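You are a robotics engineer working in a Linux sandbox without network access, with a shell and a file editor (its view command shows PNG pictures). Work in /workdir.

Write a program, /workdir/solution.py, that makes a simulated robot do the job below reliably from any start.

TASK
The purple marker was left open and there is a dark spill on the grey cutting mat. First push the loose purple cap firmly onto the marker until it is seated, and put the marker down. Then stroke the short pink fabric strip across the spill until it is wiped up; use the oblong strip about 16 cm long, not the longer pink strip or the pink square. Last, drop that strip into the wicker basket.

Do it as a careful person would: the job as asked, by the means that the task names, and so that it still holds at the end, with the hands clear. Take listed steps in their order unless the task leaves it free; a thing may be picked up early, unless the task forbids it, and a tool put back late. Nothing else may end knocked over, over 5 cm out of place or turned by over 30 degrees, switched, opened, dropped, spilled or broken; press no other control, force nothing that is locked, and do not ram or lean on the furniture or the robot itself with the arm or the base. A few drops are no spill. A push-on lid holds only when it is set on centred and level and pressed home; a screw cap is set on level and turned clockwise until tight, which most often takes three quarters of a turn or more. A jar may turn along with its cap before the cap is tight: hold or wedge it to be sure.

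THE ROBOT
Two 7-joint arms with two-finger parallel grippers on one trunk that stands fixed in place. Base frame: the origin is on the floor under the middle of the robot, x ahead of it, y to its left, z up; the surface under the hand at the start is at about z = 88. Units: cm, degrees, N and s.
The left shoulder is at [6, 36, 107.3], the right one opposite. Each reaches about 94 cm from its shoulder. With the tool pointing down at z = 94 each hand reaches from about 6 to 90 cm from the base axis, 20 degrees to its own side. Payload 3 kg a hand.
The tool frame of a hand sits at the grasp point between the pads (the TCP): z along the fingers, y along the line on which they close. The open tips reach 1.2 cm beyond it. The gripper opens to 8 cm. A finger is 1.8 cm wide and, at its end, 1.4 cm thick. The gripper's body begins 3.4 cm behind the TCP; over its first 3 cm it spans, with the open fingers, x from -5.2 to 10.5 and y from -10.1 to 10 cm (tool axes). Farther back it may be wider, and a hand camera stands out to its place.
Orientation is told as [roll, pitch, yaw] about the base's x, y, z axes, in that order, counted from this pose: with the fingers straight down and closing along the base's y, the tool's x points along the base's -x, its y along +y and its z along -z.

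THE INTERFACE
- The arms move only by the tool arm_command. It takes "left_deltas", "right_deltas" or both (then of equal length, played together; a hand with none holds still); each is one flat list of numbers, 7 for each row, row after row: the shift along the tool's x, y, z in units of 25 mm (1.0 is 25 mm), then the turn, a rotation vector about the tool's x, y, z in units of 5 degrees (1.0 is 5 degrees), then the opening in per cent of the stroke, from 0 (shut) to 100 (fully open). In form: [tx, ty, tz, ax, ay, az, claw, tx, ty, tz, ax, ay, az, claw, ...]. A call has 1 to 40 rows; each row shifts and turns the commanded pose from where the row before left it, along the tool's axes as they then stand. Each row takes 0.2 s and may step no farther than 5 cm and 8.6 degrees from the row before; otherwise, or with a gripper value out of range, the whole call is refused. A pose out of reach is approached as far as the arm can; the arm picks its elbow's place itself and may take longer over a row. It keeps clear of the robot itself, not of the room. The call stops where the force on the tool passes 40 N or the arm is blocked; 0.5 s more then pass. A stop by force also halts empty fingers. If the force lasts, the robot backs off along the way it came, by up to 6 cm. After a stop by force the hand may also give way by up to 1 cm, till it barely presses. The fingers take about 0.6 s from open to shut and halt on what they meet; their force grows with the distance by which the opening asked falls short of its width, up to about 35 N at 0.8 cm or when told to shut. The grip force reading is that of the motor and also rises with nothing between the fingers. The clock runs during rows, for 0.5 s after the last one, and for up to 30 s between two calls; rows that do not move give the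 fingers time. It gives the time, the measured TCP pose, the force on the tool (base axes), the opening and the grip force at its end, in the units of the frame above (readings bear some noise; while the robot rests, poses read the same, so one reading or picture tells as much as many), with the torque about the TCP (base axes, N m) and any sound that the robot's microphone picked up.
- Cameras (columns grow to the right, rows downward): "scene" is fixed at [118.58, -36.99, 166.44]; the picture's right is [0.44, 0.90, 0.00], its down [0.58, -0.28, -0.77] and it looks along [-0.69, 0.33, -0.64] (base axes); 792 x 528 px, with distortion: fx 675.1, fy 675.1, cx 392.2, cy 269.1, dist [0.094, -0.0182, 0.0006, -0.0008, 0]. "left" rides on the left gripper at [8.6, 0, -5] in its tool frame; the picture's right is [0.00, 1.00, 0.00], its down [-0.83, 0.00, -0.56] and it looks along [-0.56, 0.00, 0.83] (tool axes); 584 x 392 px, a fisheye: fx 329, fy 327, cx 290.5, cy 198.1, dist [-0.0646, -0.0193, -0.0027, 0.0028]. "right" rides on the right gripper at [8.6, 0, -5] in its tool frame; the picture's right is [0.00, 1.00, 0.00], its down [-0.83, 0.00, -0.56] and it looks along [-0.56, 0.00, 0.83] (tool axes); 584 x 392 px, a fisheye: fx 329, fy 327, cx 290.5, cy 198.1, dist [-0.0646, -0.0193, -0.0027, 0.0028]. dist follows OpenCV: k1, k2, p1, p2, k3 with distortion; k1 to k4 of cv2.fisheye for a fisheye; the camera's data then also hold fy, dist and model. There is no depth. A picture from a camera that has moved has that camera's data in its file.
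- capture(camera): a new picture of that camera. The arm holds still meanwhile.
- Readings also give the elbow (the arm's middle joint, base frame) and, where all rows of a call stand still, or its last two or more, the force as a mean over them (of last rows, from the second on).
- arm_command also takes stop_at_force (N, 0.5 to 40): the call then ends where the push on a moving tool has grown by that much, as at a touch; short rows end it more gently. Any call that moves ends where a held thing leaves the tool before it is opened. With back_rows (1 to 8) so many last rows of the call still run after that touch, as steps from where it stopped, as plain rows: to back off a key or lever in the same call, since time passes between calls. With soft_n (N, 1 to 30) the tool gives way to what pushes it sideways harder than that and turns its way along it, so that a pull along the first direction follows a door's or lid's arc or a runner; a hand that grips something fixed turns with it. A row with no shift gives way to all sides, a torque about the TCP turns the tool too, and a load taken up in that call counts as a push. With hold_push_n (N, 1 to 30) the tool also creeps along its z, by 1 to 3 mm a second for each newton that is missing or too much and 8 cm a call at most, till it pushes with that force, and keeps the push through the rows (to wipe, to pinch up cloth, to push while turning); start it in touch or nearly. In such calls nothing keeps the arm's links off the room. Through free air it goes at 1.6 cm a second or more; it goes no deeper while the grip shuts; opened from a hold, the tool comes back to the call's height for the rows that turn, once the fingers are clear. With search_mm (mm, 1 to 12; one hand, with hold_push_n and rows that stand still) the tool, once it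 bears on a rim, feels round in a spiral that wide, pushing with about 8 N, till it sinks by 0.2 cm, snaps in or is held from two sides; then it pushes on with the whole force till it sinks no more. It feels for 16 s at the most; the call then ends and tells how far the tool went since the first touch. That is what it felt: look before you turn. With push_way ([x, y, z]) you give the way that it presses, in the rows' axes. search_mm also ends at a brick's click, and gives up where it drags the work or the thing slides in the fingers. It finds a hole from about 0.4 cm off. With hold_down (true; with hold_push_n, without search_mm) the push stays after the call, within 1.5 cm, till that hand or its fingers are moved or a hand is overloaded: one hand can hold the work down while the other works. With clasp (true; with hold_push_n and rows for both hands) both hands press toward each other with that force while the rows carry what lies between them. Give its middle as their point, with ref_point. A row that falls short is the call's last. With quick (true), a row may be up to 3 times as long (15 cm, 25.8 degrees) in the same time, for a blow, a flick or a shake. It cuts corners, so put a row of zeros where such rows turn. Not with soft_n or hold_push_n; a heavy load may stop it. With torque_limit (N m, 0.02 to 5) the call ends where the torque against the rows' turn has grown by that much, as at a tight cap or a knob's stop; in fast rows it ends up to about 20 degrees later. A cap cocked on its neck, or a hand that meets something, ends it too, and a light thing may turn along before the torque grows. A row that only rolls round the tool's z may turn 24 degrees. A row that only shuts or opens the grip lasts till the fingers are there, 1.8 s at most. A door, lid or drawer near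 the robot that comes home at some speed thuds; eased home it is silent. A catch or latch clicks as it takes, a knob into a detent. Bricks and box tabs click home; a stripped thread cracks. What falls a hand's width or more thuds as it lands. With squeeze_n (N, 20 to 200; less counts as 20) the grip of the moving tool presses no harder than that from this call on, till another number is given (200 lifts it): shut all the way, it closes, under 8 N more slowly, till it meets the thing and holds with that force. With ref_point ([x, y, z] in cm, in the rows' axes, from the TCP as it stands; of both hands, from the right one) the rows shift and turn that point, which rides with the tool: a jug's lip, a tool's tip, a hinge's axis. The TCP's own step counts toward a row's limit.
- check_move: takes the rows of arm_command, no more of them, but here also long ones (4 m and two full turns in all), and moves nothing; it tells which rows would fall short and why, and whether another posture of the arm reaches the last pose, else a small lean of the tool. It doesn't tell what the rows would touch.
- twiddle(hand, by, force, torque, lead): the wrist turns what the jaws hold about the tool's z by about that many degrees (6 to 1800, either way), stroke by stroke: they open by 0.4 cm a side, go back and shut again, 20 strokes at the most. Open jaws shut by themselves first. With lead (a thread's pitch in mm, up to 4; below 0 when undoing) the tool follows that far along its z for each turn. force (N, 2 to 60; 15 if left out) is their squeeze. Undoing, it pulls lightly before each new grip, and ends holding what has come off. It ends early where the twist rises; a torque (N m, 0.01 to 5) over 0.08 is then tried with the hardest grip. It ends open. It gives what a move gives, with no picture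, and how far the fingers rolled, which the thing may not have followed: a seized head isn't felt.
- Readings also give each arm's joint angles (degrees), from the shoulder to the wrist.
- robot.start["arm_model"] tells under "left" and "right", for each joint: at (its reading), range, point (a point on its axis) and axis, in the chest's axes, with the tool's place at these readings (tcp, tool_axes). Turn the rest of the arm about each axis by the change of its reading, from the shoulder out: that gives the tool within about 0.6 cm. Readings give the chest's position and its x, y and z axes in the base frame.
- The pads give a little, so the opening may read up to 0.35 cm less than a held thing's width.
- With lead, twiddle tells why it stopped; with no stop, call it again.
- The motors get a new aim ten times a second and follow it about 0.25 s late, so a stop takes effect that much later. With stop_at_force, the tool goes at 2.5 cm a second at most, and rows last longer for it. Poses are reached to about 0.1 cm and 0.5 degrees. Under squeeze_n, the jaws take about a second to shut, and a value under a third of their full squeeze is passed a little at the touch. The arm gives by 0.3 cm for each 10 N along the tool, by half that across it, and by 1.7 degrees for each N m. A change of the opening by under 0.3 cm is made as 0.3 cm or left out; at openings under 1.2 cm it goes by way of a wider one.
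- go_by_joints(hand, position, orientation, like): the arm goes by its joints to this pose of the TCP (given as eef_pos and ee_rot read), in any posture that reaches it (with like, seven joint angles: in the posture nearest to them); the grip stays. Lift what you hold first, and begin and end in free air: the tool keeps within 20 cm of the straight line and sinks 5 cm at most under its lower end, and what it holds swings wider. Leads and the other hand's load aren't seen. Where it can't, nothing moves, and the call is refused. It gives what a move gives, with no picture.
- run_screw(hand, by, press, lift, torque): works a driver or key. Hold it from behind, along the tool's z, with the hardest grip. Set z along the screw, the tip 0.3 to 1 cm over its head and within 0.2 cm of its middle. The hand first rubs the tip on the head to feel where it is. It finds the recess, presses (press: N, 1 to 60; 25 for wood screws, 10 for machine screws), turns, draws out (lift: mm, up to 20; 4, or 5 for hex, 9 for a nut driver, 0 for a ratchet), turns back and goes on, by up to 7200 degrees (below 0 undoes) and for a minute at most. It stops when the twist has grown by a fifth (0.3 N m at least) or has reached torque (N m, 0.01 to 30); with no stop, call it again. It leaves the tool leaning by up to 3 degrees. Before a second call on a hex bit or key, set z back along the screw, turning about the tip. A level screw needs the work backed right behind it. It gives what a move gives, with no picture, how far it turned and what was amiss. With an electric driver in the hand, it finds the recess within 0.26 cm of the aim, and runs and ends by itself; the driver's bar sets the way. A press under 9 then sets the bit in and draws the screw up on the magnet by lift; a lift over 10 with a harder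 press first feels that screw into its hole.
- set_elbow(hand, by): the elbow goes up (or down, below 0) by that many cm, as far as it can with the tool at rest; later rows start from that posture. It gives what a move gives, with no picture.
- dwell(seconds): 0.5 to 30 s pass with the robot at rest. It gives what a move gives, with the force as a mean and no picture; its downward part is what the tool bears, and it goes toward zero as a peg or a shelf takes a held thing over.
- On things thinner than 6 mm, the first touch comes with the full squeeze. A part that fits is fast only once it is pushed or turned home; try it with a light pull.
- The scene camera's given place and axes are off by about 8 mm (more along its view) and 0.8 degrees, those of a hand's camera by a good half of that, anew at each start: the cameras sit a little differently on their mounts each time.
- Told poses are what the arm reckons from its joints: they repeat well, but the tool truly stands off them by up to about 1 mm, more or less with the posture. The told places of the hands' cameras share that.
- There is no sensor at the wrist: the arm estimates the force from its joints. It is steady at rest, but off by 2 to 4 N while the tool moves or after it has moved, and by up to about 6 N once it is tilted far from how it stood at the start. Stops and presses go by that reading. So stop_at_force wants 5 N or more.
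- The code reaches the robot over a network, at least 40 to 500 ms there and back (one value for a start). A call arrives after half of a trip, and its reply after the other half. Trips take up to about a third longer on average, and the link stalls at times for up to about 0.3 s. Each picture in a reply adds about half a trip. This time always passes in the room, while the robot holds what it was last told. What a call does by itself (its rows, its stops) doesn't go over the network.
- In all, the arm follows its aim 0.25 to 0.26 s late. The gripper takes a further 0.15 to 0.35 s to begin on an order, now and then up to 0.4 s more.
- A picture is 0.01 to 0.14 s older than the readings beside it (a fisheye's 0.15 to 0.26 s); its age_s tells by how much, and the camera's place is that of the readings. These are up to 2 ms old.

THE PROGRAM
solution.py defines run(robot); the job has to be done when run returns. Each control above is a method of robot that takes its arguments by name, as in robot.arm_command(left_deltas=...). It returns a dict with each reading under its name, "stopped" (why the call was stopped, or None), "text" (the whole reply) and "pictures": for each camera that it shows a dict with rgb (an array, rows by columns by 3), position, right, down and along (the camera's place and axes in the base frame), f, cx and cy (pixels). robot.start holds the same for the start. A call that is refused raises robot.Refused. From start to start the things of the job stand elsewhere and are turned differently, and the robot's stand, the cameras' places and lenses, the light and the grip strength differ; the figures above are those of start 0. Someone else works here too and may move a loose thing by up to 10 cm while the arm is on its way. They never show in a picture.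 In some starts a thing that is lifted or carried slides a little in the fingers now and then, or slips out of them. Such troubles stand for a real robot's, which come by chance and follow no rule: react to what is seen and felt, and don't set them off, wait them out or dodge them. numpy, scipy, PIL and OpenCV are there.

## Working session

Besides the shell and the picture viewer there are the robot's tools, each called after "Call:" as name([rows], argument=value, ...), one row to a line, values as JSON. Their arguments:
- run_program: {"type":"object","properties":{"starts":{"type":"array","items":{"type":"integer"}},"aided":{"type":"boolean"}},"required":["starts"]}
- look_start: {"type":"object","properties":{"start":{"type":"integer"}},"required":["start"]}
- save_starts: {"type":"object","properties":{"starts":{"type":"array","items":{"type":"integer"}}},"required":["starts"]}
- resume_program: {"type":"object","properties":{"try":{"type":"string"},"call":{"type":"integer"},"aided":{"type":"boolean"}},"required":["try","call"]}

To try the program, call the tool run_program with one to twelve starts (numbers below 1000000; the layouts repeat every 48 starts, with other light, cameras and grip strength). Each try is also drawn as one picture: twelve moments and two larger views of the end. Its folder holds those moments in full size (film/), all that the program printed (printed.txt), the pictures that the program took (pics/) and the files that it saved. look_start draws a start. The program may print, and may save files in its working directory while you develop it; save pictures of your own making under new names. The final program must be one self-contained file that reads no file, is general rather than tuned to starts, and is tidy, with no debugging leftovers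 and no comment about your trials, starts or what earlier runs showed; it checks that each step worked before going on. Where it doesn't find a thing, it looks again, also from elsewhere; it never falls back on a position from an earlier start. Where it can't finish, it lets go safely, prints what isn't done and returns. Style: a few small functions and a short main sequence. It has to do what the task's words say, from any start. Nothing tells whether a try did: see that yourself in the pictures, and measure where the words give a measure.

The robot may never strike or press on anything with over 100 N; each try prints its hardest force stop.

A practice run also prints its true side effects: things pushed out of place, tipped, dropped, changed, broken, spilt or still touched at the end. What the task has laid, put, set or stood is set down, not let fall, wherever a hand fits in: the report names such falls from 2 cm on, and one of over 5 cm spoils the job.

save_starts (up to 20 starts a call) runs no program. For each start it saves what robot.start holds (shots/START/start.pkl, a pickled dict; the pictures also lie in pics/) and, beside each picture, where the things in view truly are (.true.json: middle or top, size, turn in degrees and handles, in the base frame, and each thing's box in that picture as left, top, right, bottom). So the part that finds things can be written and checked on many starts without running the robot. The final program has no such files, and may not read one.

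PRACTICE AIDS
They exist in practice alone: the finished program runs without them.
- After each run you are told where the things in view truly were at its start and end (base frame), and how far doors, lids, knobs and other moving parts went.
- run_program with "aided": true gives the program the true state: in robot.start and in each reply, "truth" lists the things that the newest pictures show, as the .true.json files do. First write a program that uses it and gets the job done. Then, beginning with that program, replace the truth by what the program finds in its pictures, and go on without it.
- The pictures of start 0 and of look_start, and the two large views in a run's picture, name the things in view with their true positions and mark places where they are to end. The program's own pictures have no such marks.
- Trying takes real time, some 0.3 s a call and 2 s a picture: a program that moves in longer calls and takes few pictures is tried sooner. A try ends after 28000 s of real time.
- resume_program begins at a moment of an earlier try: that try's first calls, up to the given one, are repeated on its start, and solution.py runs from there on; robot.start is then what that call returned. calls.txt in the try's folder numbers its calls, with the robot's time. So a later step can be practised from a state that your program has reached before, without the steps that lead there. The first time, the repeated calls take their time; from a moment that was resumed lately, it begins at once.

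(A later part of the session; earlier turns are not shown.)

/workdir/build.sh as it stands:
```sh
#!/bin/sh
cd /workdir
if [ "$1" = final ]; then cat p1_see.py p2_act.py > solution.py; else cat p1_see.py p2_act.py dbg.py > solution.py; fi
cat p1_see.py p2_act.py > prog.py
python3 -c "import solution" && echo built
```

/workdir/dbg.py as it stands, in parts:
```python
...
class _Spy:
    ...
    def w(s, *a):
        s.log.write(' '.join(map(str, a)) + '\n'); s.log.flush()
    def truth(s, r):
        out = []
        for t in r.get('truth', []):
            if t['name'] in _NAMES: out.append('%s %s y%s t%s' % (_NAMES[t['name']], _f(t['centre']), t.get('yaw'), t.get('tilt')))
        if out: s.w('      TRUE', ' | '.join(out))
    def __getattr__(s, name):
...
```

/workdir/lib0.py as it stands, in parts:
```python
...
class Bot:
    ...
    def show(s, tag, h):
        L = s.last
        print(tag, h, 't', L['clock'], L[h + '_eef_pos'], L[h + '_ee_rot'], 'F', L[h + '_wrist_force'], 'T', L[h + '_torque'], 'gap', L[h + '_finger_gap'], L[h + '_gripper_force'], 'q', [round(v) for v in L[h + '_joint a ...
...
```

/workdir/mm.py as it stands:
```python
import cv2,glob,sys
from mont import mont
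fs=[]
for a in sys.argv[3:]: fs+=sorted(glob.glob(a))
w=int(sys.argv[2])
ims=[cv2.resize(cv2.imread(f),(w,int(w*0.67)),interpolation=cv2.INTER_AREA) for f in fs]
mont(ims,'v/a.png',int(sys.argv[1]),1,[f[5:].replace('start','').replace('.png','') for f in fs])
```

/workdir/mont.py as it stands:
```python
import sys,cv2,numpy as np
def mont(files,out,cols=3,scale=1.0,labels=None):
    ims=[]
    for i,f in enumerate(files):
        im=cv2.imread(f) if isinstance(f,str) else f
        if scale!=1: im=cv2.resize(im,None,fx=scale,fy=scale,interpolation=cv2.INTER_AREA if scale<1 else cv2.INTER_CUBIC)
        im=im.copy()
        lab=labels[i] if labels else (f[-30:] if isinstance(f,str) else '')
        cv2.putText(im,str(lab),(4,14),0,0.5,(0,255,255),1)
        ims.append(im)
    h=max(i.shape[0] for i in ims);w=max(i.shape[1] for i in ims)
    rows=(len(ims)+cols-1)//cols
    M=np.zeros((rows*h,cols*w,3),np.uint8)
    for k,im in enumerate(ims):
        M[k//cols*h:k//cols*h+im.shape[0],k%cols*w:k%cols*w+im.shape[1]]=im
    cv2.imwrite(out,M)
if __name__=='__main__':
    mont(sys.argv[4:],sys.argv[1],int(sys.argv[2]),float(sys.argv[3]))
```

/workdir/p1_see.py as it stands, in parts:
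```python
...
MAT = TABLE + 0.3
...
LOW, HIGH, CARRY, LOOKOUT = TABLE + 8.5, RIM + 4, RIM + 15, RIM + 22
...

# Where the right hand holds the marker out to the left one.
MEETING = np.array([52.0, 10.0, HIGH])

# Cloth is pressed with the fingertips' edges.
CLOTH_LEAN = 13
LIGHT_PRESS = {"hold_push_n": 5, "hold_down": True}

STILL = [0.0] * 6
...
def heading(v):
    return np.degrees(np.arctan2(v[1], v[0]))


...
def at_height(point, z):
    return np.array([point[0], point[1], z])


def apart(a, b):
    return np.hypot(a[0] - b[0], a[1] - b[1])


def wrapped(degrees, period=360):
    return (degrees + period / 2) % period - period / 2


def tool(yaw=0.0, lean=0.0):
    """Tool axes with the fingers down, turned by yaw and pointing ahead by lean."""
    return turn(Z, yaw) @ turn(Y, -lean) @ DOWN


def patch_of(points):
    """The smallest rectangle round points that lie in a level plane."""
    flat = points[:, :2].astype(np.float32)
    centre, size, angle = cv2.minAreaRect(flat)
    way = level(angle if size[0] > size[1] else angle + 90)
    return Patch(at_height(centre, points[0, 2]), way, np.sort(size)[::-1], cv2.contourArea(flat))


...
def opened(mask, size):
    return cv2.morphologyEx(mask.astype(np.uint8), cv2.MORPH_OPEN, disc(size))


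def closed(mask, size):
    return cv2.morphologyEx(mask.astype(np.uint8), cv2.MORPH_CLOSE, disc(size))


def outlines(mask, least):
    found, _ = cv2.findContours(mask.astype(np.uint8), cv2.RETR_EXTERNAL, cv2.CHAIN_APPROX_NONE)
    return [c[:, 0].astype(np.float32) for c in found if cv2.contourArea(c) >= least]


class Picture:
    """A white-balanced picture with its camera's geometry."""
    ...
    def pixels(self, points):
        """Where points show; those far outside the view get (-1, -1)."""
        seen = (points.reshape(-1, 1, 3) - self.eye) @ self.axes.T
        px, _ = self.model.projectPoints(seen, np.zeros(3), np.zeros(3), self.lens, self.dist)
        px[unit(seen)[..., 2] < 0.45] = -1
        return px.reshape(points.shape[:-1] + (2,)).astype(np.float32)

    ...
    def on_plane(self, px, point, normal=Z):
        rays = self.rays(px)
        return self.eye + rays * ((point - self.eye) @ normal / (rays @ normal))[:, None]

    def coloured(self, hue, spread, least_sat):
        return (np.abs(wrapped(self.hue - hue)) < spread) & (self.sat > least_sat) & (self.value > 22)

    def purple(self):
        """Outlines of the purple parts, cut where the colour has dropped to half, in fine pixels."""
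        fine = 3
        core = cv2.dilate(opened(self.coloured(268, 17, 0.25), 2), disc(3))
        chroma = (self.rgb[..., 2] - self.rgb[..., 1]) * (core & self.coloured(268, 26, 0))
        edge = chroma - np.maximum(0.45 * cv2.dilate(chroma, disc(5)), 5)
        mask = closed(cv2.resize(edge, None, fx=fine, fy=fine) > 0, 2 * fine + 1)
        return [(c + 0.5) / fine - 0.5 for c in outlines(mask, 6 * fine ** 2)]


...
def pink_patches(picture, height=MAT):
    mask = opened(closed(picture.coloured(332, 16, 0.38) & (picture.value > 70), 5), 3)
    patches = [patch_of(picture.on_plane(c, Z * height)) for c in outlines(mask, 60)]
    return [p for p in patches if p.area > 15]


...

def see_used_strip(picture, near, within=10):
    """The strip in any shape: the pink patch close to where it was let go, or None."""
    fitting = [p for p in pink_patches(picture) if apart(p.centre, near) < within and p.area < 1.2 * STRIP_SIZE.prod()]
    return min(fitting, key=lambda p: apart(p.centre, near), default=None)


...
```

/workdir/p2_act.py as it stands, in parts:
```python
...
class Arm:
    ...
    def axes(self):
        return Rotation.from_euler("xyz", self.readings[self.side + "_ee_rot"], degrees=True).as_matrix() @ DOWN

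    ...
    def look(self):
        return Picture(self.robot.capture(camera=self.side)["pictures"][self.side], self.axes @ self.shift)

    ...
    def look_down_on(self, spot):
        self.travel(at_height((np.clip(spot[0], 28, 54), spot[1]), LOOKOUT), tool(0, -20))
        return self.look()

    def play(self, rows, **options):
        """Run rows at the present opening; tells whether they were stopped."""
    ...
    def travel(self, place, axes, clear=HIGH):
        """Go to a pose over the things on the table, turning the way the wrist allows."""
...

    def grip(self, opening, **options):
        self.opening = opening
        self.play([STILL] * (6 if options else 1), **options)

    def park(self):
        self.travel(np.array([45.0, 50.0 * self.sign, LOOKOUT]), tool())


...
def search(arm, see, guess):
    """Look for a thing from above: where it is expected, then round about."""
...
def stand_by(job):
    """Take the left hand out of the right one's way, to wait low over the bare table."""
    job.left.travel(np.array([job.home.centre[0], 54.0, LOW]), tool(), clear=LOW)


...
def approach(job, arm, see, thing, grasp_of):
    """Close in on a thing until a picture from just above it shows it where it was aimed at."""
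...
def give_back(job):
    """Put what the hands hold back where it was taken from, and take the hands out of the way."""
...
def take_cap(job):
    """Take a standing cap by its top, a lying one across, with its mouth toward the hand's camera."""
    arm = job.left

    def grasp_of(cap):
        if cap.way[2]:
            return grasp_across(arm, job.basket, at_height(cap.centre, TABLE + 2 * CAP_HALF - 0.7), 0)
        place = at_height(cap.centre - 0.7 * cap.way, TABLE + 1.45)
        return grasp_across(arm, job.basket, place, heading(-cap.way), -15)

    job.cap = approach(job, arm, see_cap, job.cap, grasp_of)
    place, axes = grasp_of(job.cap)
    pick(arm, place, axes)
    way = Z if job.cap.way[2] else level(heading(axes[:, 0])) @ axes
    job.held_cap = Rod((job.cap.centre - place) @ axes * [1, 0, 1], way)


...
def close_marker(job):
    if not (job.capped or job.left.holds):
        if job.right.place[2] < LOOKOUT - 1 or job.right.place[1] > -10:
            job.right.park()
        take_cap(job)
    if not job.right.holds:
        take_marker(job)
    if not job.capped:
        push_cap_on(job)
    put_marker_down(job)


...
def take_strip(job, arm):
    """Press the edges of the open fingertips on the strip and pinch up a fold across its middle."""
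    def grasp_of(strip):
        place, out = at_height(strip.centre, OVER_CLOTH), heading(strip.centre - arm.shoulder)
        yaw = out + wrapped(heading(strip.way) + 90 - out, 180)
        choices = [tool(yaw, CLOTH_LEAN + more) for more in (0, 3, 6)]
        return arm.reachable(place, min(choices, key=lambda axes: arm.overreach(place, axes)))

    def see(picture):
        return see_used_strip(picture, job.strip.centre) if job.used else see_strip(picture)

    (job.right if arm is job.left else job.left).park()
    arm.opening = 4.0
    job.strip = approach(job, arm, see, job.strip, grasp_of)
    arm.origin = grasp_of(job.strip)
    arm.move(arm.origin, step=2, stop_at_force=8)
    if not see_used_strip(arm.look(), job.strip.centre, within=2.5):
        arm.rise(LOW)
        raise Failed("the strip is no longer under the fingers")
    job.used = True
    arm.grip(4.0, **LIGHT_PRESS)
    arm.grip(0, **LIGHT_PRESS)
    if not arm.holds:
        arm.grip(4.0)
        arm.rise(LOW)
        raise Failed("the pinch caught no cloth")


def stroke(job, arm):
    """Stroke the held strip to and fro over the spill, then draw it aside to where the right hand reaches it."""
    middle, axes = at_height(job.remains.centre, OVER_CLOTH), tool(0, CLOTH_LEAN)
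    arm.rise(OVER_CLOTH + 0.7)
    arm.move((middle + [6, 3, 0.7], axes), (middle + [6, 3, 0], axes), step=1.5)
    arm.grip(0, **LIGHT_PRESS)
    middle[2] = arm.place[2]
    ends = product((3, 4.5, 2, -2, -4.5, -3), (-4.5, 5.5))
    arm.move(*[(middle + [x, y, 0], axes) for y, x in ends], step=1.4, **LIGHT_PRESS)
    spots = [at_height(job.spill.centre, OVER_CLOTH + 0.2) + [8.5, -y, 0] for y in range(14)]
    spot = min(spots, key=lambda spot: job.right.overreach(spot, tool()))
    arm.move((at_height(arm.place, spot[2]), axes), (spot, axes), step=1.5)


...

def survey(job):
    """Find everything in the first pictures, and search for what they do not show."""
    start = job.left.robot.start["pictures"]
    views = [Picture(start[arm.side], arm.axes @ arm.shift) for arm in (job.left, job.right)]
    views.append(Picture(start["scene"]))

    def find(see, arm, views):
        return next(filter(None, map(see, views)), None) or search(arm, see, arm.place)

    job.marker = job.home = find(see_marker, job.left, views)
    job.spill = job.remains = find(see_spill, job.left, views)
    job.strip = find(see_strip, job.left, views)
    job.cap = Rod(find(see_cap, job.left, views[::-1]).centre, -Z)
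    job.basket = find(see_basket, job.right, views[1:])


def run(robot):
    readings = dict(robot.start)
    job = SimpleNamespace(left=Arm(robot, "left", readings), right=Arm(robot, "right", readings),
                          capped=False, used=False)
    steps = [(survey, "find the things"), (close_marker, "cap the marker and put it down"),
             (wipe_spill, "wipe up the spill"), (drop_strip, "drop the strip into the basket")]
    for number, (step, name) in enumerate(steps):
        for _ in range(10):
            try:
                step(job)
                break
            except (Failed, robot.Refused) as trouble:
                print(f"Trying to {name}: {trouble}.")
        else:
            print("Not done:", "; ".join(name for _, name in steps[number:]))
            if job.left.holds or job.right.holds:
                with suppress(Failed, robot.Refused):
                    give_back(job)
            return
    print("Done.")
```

```bash
cd /workdir && python3 - <<'EOF'
def sub(s, a, b):
    assert s.count(a) == 1, (s.count(a), a)
    return s.replace(a, b)
s = open('p2_act.py').read()
s = sub(s, '''    def grip(self, opening, **options):
        self.opening = opening
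        self.play([STILL] * (6 if options else 1), **options)
''', '''    def grip(self, opening):
        self.opening = opening
        self.play([STILL])

    def press(self, force, opening):
        self.opening = opening
        self.play([STILL] * 8, hold_push_n=force, hold_down=True)
''')
s = sub(s, '''    job.left.travel(np.array([job.home.centre[0], 54.0, LOW]), tool(), clear=LOW)''', '''    job.left.travel(WAITING, tool(), clear=LOW)''')
s = sub(s, '''    job.cap = approach(job, arm, see_cap, job.cap, grasp_of)
''', '''    if job.right.holds:
        give_back(job)
    job.right.park()
    job.cap = approach(job, arm, see_cap, job.cap, grasp_of)
''')
s = sub(s, '''        if job.right.place[2] < LOOKOUT - 1 or job.right.place[1] > -10:
            job.right.park()
''', '')
s = sub(s, '''        yaw = out + wrapped(heading(strip.way) + 90 - out, 180)
''', '''        yaw = out + wrapped(heading(strip.way) + 90 - out, 180) * (strip.size[0] > 1.6 * strip.size[1])
''')
s = sub(s, '''    if not see_used_strip(arm.look(), job.strip.centre, within=2.5):''', '''    if not shows_pink(arm.look(), job.strip.centre):''')
s = sub(s, '''    arm.grip(4.0, **LIGHT_PRESS)
    arm.grip(0, **LIGHT_PRESS)
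''', '''    arm.press(8, 4.0)
    arm.press(8, 0)
''')
s = sub(s, '''    arm.grip(0, **LIGHT_PRESS)
''', '''    arm.press(6, 0)
''')
s = sub(s, '''step=1.4, **LIGHT_PRESS)''', '''step=1.4, hold_push_n=6, hold_down=True)''')
old = s[s.index('def survey(job):'):s.index('def run(robot):')]
s = s.replace(old, '''def survey(job):
    """Find everything in the first pictures and one from over the marker; search for what they do not show."""
    start = job.left.robot.start["pictures"]
    views = [Picture(start[arm.side], arm.axes @ arm.shift) for arm in (job.left, job.right)]
    views.append(Picture(start["scene"]))

    def find(see, arm, views):
        return next(filter(None, map(see, views)), None) or search(arm, see, arm.place)

    job.basket = find(see_basket, job.right, views[1:])
    job.right.park()
    job.strip = find(see_strip, job.left, views)
    views.insert(0, job.left.look_down_on(find(see_marker, job.left, views).centre + 5 * Y))
    job.marker = job.home = find(see_marker, job.left, views)
    job.cap = find(see_cap, job.left, views)
    job.spill = job.remains = find(see_spill, job.left, views)


''')
open('p2_act.py', 'w').write(s)

s = open('p1_see.py').read()
s = sub(s, '''LIGHT_PRESS = {"hold_push_n": 5, "hold_down": True}
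''', '')
s = sub(s, '''# Where the right hand holds the marker out to the left one.
MEETING = np.array([52.0, 10.0, HIGH])
''', '''# Where the right hand holds the marker out to the left one, and where that one waits.
MEETING = np.array([52.0, 10.0, HIGH])
WAITING = np.array([42.0, 54.0, LOW])
''')
s = sub(s, '''    def purple(self):''', '''    def pink(self):
        return opened(closed(self.coloured(332, 16, 0.38) & (self.value > 70), 5), 3)

    def purple(self):''')
s = sub(s, '''    mask = opened(closed(picture.coloured(332, 16, 0.38) & (picture.value > 70), 5), 3)
    patches = [patch_of(picture.on_plane(c, Z * height)) for c in outlines(mask, 60)]
    return [p for p in patches if p.area > 15]
''', '''    patches = [patch_of(picture.on_plane(c, Z * height)) for c in outlines(picture.pink(), 60)]
    return [p for p in patches if p.area > 15]


def shows_pink(picture, point):
    u, v = picture.pixels(point).astype(int)
    return picture.pink()[v - 30:v + 30, u - 40:u + 40].mean() > 0.3
''')
s = sub(s, 'def see_used_strip(picture, near, within=10):', 'def see_used_strip(picture, near):')
s = sub(s, 'apart(p.centre, near) < within and', 'apart(p.centre, near) < 12 and')
open('p1_see.py', 'w').write(s)
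EOF
./build.sh; cat > t_pink.py <<'EOF'
import glob, json, sys
from prog import *
from PIL import Image
def load(f):
    d = json.load(open(f[:-4] + '.json')); d['rgb'] = np.array(Image.open(f).convert('RGB')); return Picture(d)
if __name__ == '__main__':
    for f in sorted(glob.glob(sys.argv[1] + '/pics/*_[lr]*.png')):
        d = json.load(open(f[:-4] + '.json'))
        if d['position'][2] < 95.5:
            p = load(f)
            # tool axes from camera axes
            T = np.array([[0,1,0],[-0.83,0,-0.56],[-0.56,0,0.83]])
            A = p.axes.T @ T
            place = p.eye - A @ [8.6, 0, -5]
            u, v = p.pixels(at_height(place, MAT)).astype(int)
            print(f, u, v, round(p.pink()[v-30:v+30, u-40:u+40].mean(), 2), np.median(p.value[v-30:v+30, u-40:u+40]).round())
EOF
python3 t_pink.py 'runs/019*' | awk '{print $1,$2,$3,$4,$5}' | sed 's/runs.019_//;s/pics.//' | tr '\n' ';'; python3 mm.py 3 480 runs/019_start15/pics/056_left.png runs/019_start15/pics/107_right.png runs/019_start15/pics/109_right.png runs/019_start15/pics/099_left.png runs/019_start15/pics/101_left.png runs/019_start15/pics/051_left.png; grep -A3 -i '"name": "long\|longer\|strip' shots/0/*scene*.true.json | head -0; python3 - <<'EOF'
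import json,glob
for f in glob.glob('/workdir/shots/0/**/*.true.json', recursive=True):
    d=json.load(open(f)); L=d if isinstance(d,list) else d.get('things', d)
    for t in L:
        if 'pink' in t['name']: print(t['name'], t.get('centre'), t.get('size'))
EOF
```

```text
built
start14/054_left.png 290 286 0.99 138.0;start14/084_right.png 290 284 0.8 120.0;start15/056_left.png 290 291 0.99 144.0;start15/069_left.png 290 289 0.99 132.0;start15/082_left.png 290 289 0.99 144.0;start15/109_right.png 290 286 0.87 102.0;start15/118_right.png 290 285 0.84 99.0;start15/127_right.png 290 284 0.9 109.0;start15/136_right.png 290 284 0.87 108.0;start15/145_right.png 290 284 0.86 100.0;start15/154_right.png 290 286 0.88 104.0;start15/163_right.png 290 284 0.86 100.0;start15/172_right.png 290 284 0.78 131.0;start16/058_left.png 290 291 0.99 143.0;start16/087_right.png 290 286 0.72 92.0;start17/056_left.png 290 289 0.92 159.0;start17/085_right.png 290 286 0.85 109.0;start18/054_left.png 290 287 0.92 147.0;start18/084_right.png 290 286 0.96 133.0;start18/093_right.png 290 286 0.96 136.0;start18/102_right.png 290 286 0.97 137.0;start18/112_right.png 290 285 0.96 129.0;start19/072_left.png 290 289 0.98 157.0;start19/100_right.png 290 288 0.94 154.0;short pink fabric strip [81.8, 19.8, 88.3] None
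pink flower square [60.5, -22.0, 88.0] None
short pink fabric strip [81.8, 19.8, 88.3] None
pink flower square [60.5, -22.0, 88.0] None
short pink fabric strip [81.8, 19.8, 88.3] None
pink flower square [60.5, -22.0, 88.0] Nonegrep: shots/0/*scene*.true.json: No such file or directory
```

View /workdir/v/a.png

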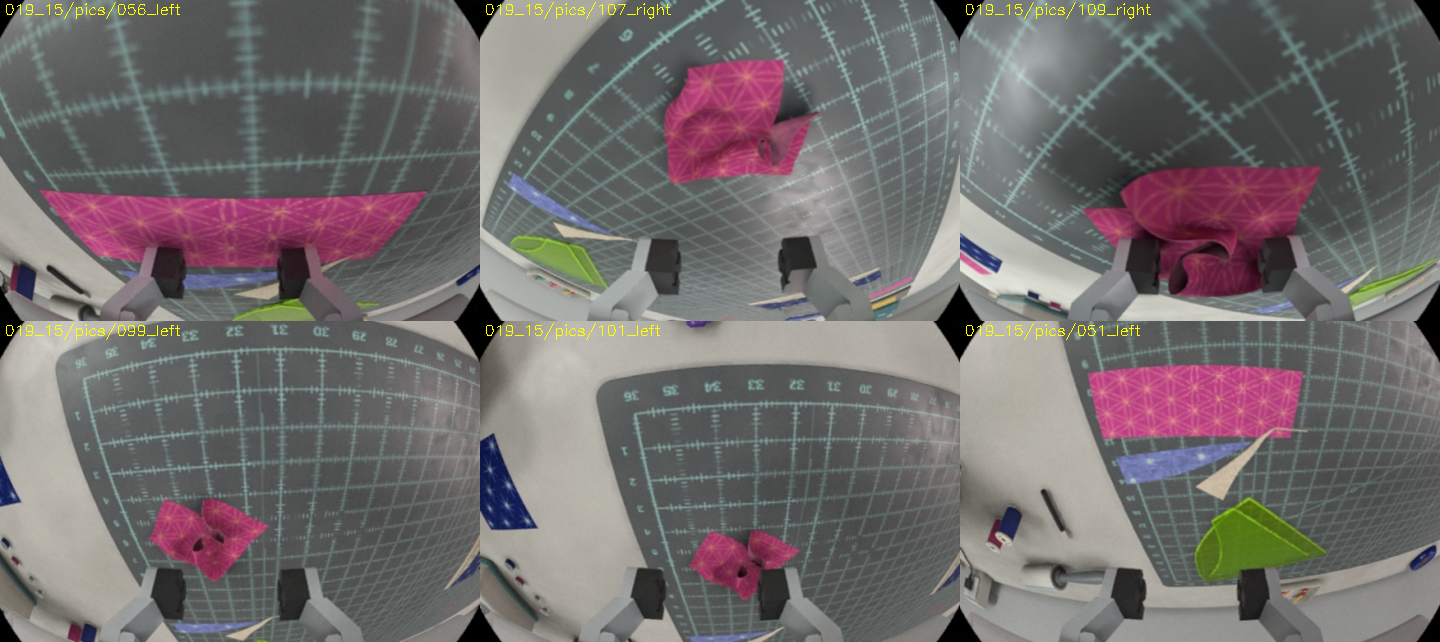

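```bash
cd /workdir && python3 - <<'EOF'
import json,glob
for f in glob.glob('/workdir/shots/0/**/*.true.json', recursive=True)[:1]:
    d=json.load(open(f)); L=d if isinstance(d,list) else d.get('things', d)
    print([t for t in L if 'pink' in t['name']][:1])
s=open('dbg.py').read()
s=s.replace("""        if out: s.w(""","""            if 'offcut' in t['name']: s.w('      # OFF', t['name'][:4], t['centre'], [v for k, v in t.items() if 'corner' in k])
        if out: s.w(""")
open('dbg.py','w').write(s)
EOF
./build.sh
```

```text
[{'name': 'short pink fabric strip', 'centre': [81.8, 19.8, 88.3], 'corners': [[85.4, 27.7, 88.3], [79.0, 27.8, 88.3], [78.3, 11.9, 88.3], [84.6, 11.6, 88.3]], 'top_z': 88.3, 'own_corners': [[79.0, 27.8, 88.3], [78.3, 11.9, 88.3], [84.6, 11.6, 88.3], [85.4, 27.7, 88.3]], 'lies_open': 1.0, 'box': [590, 402, 718, 477]}]
built
```

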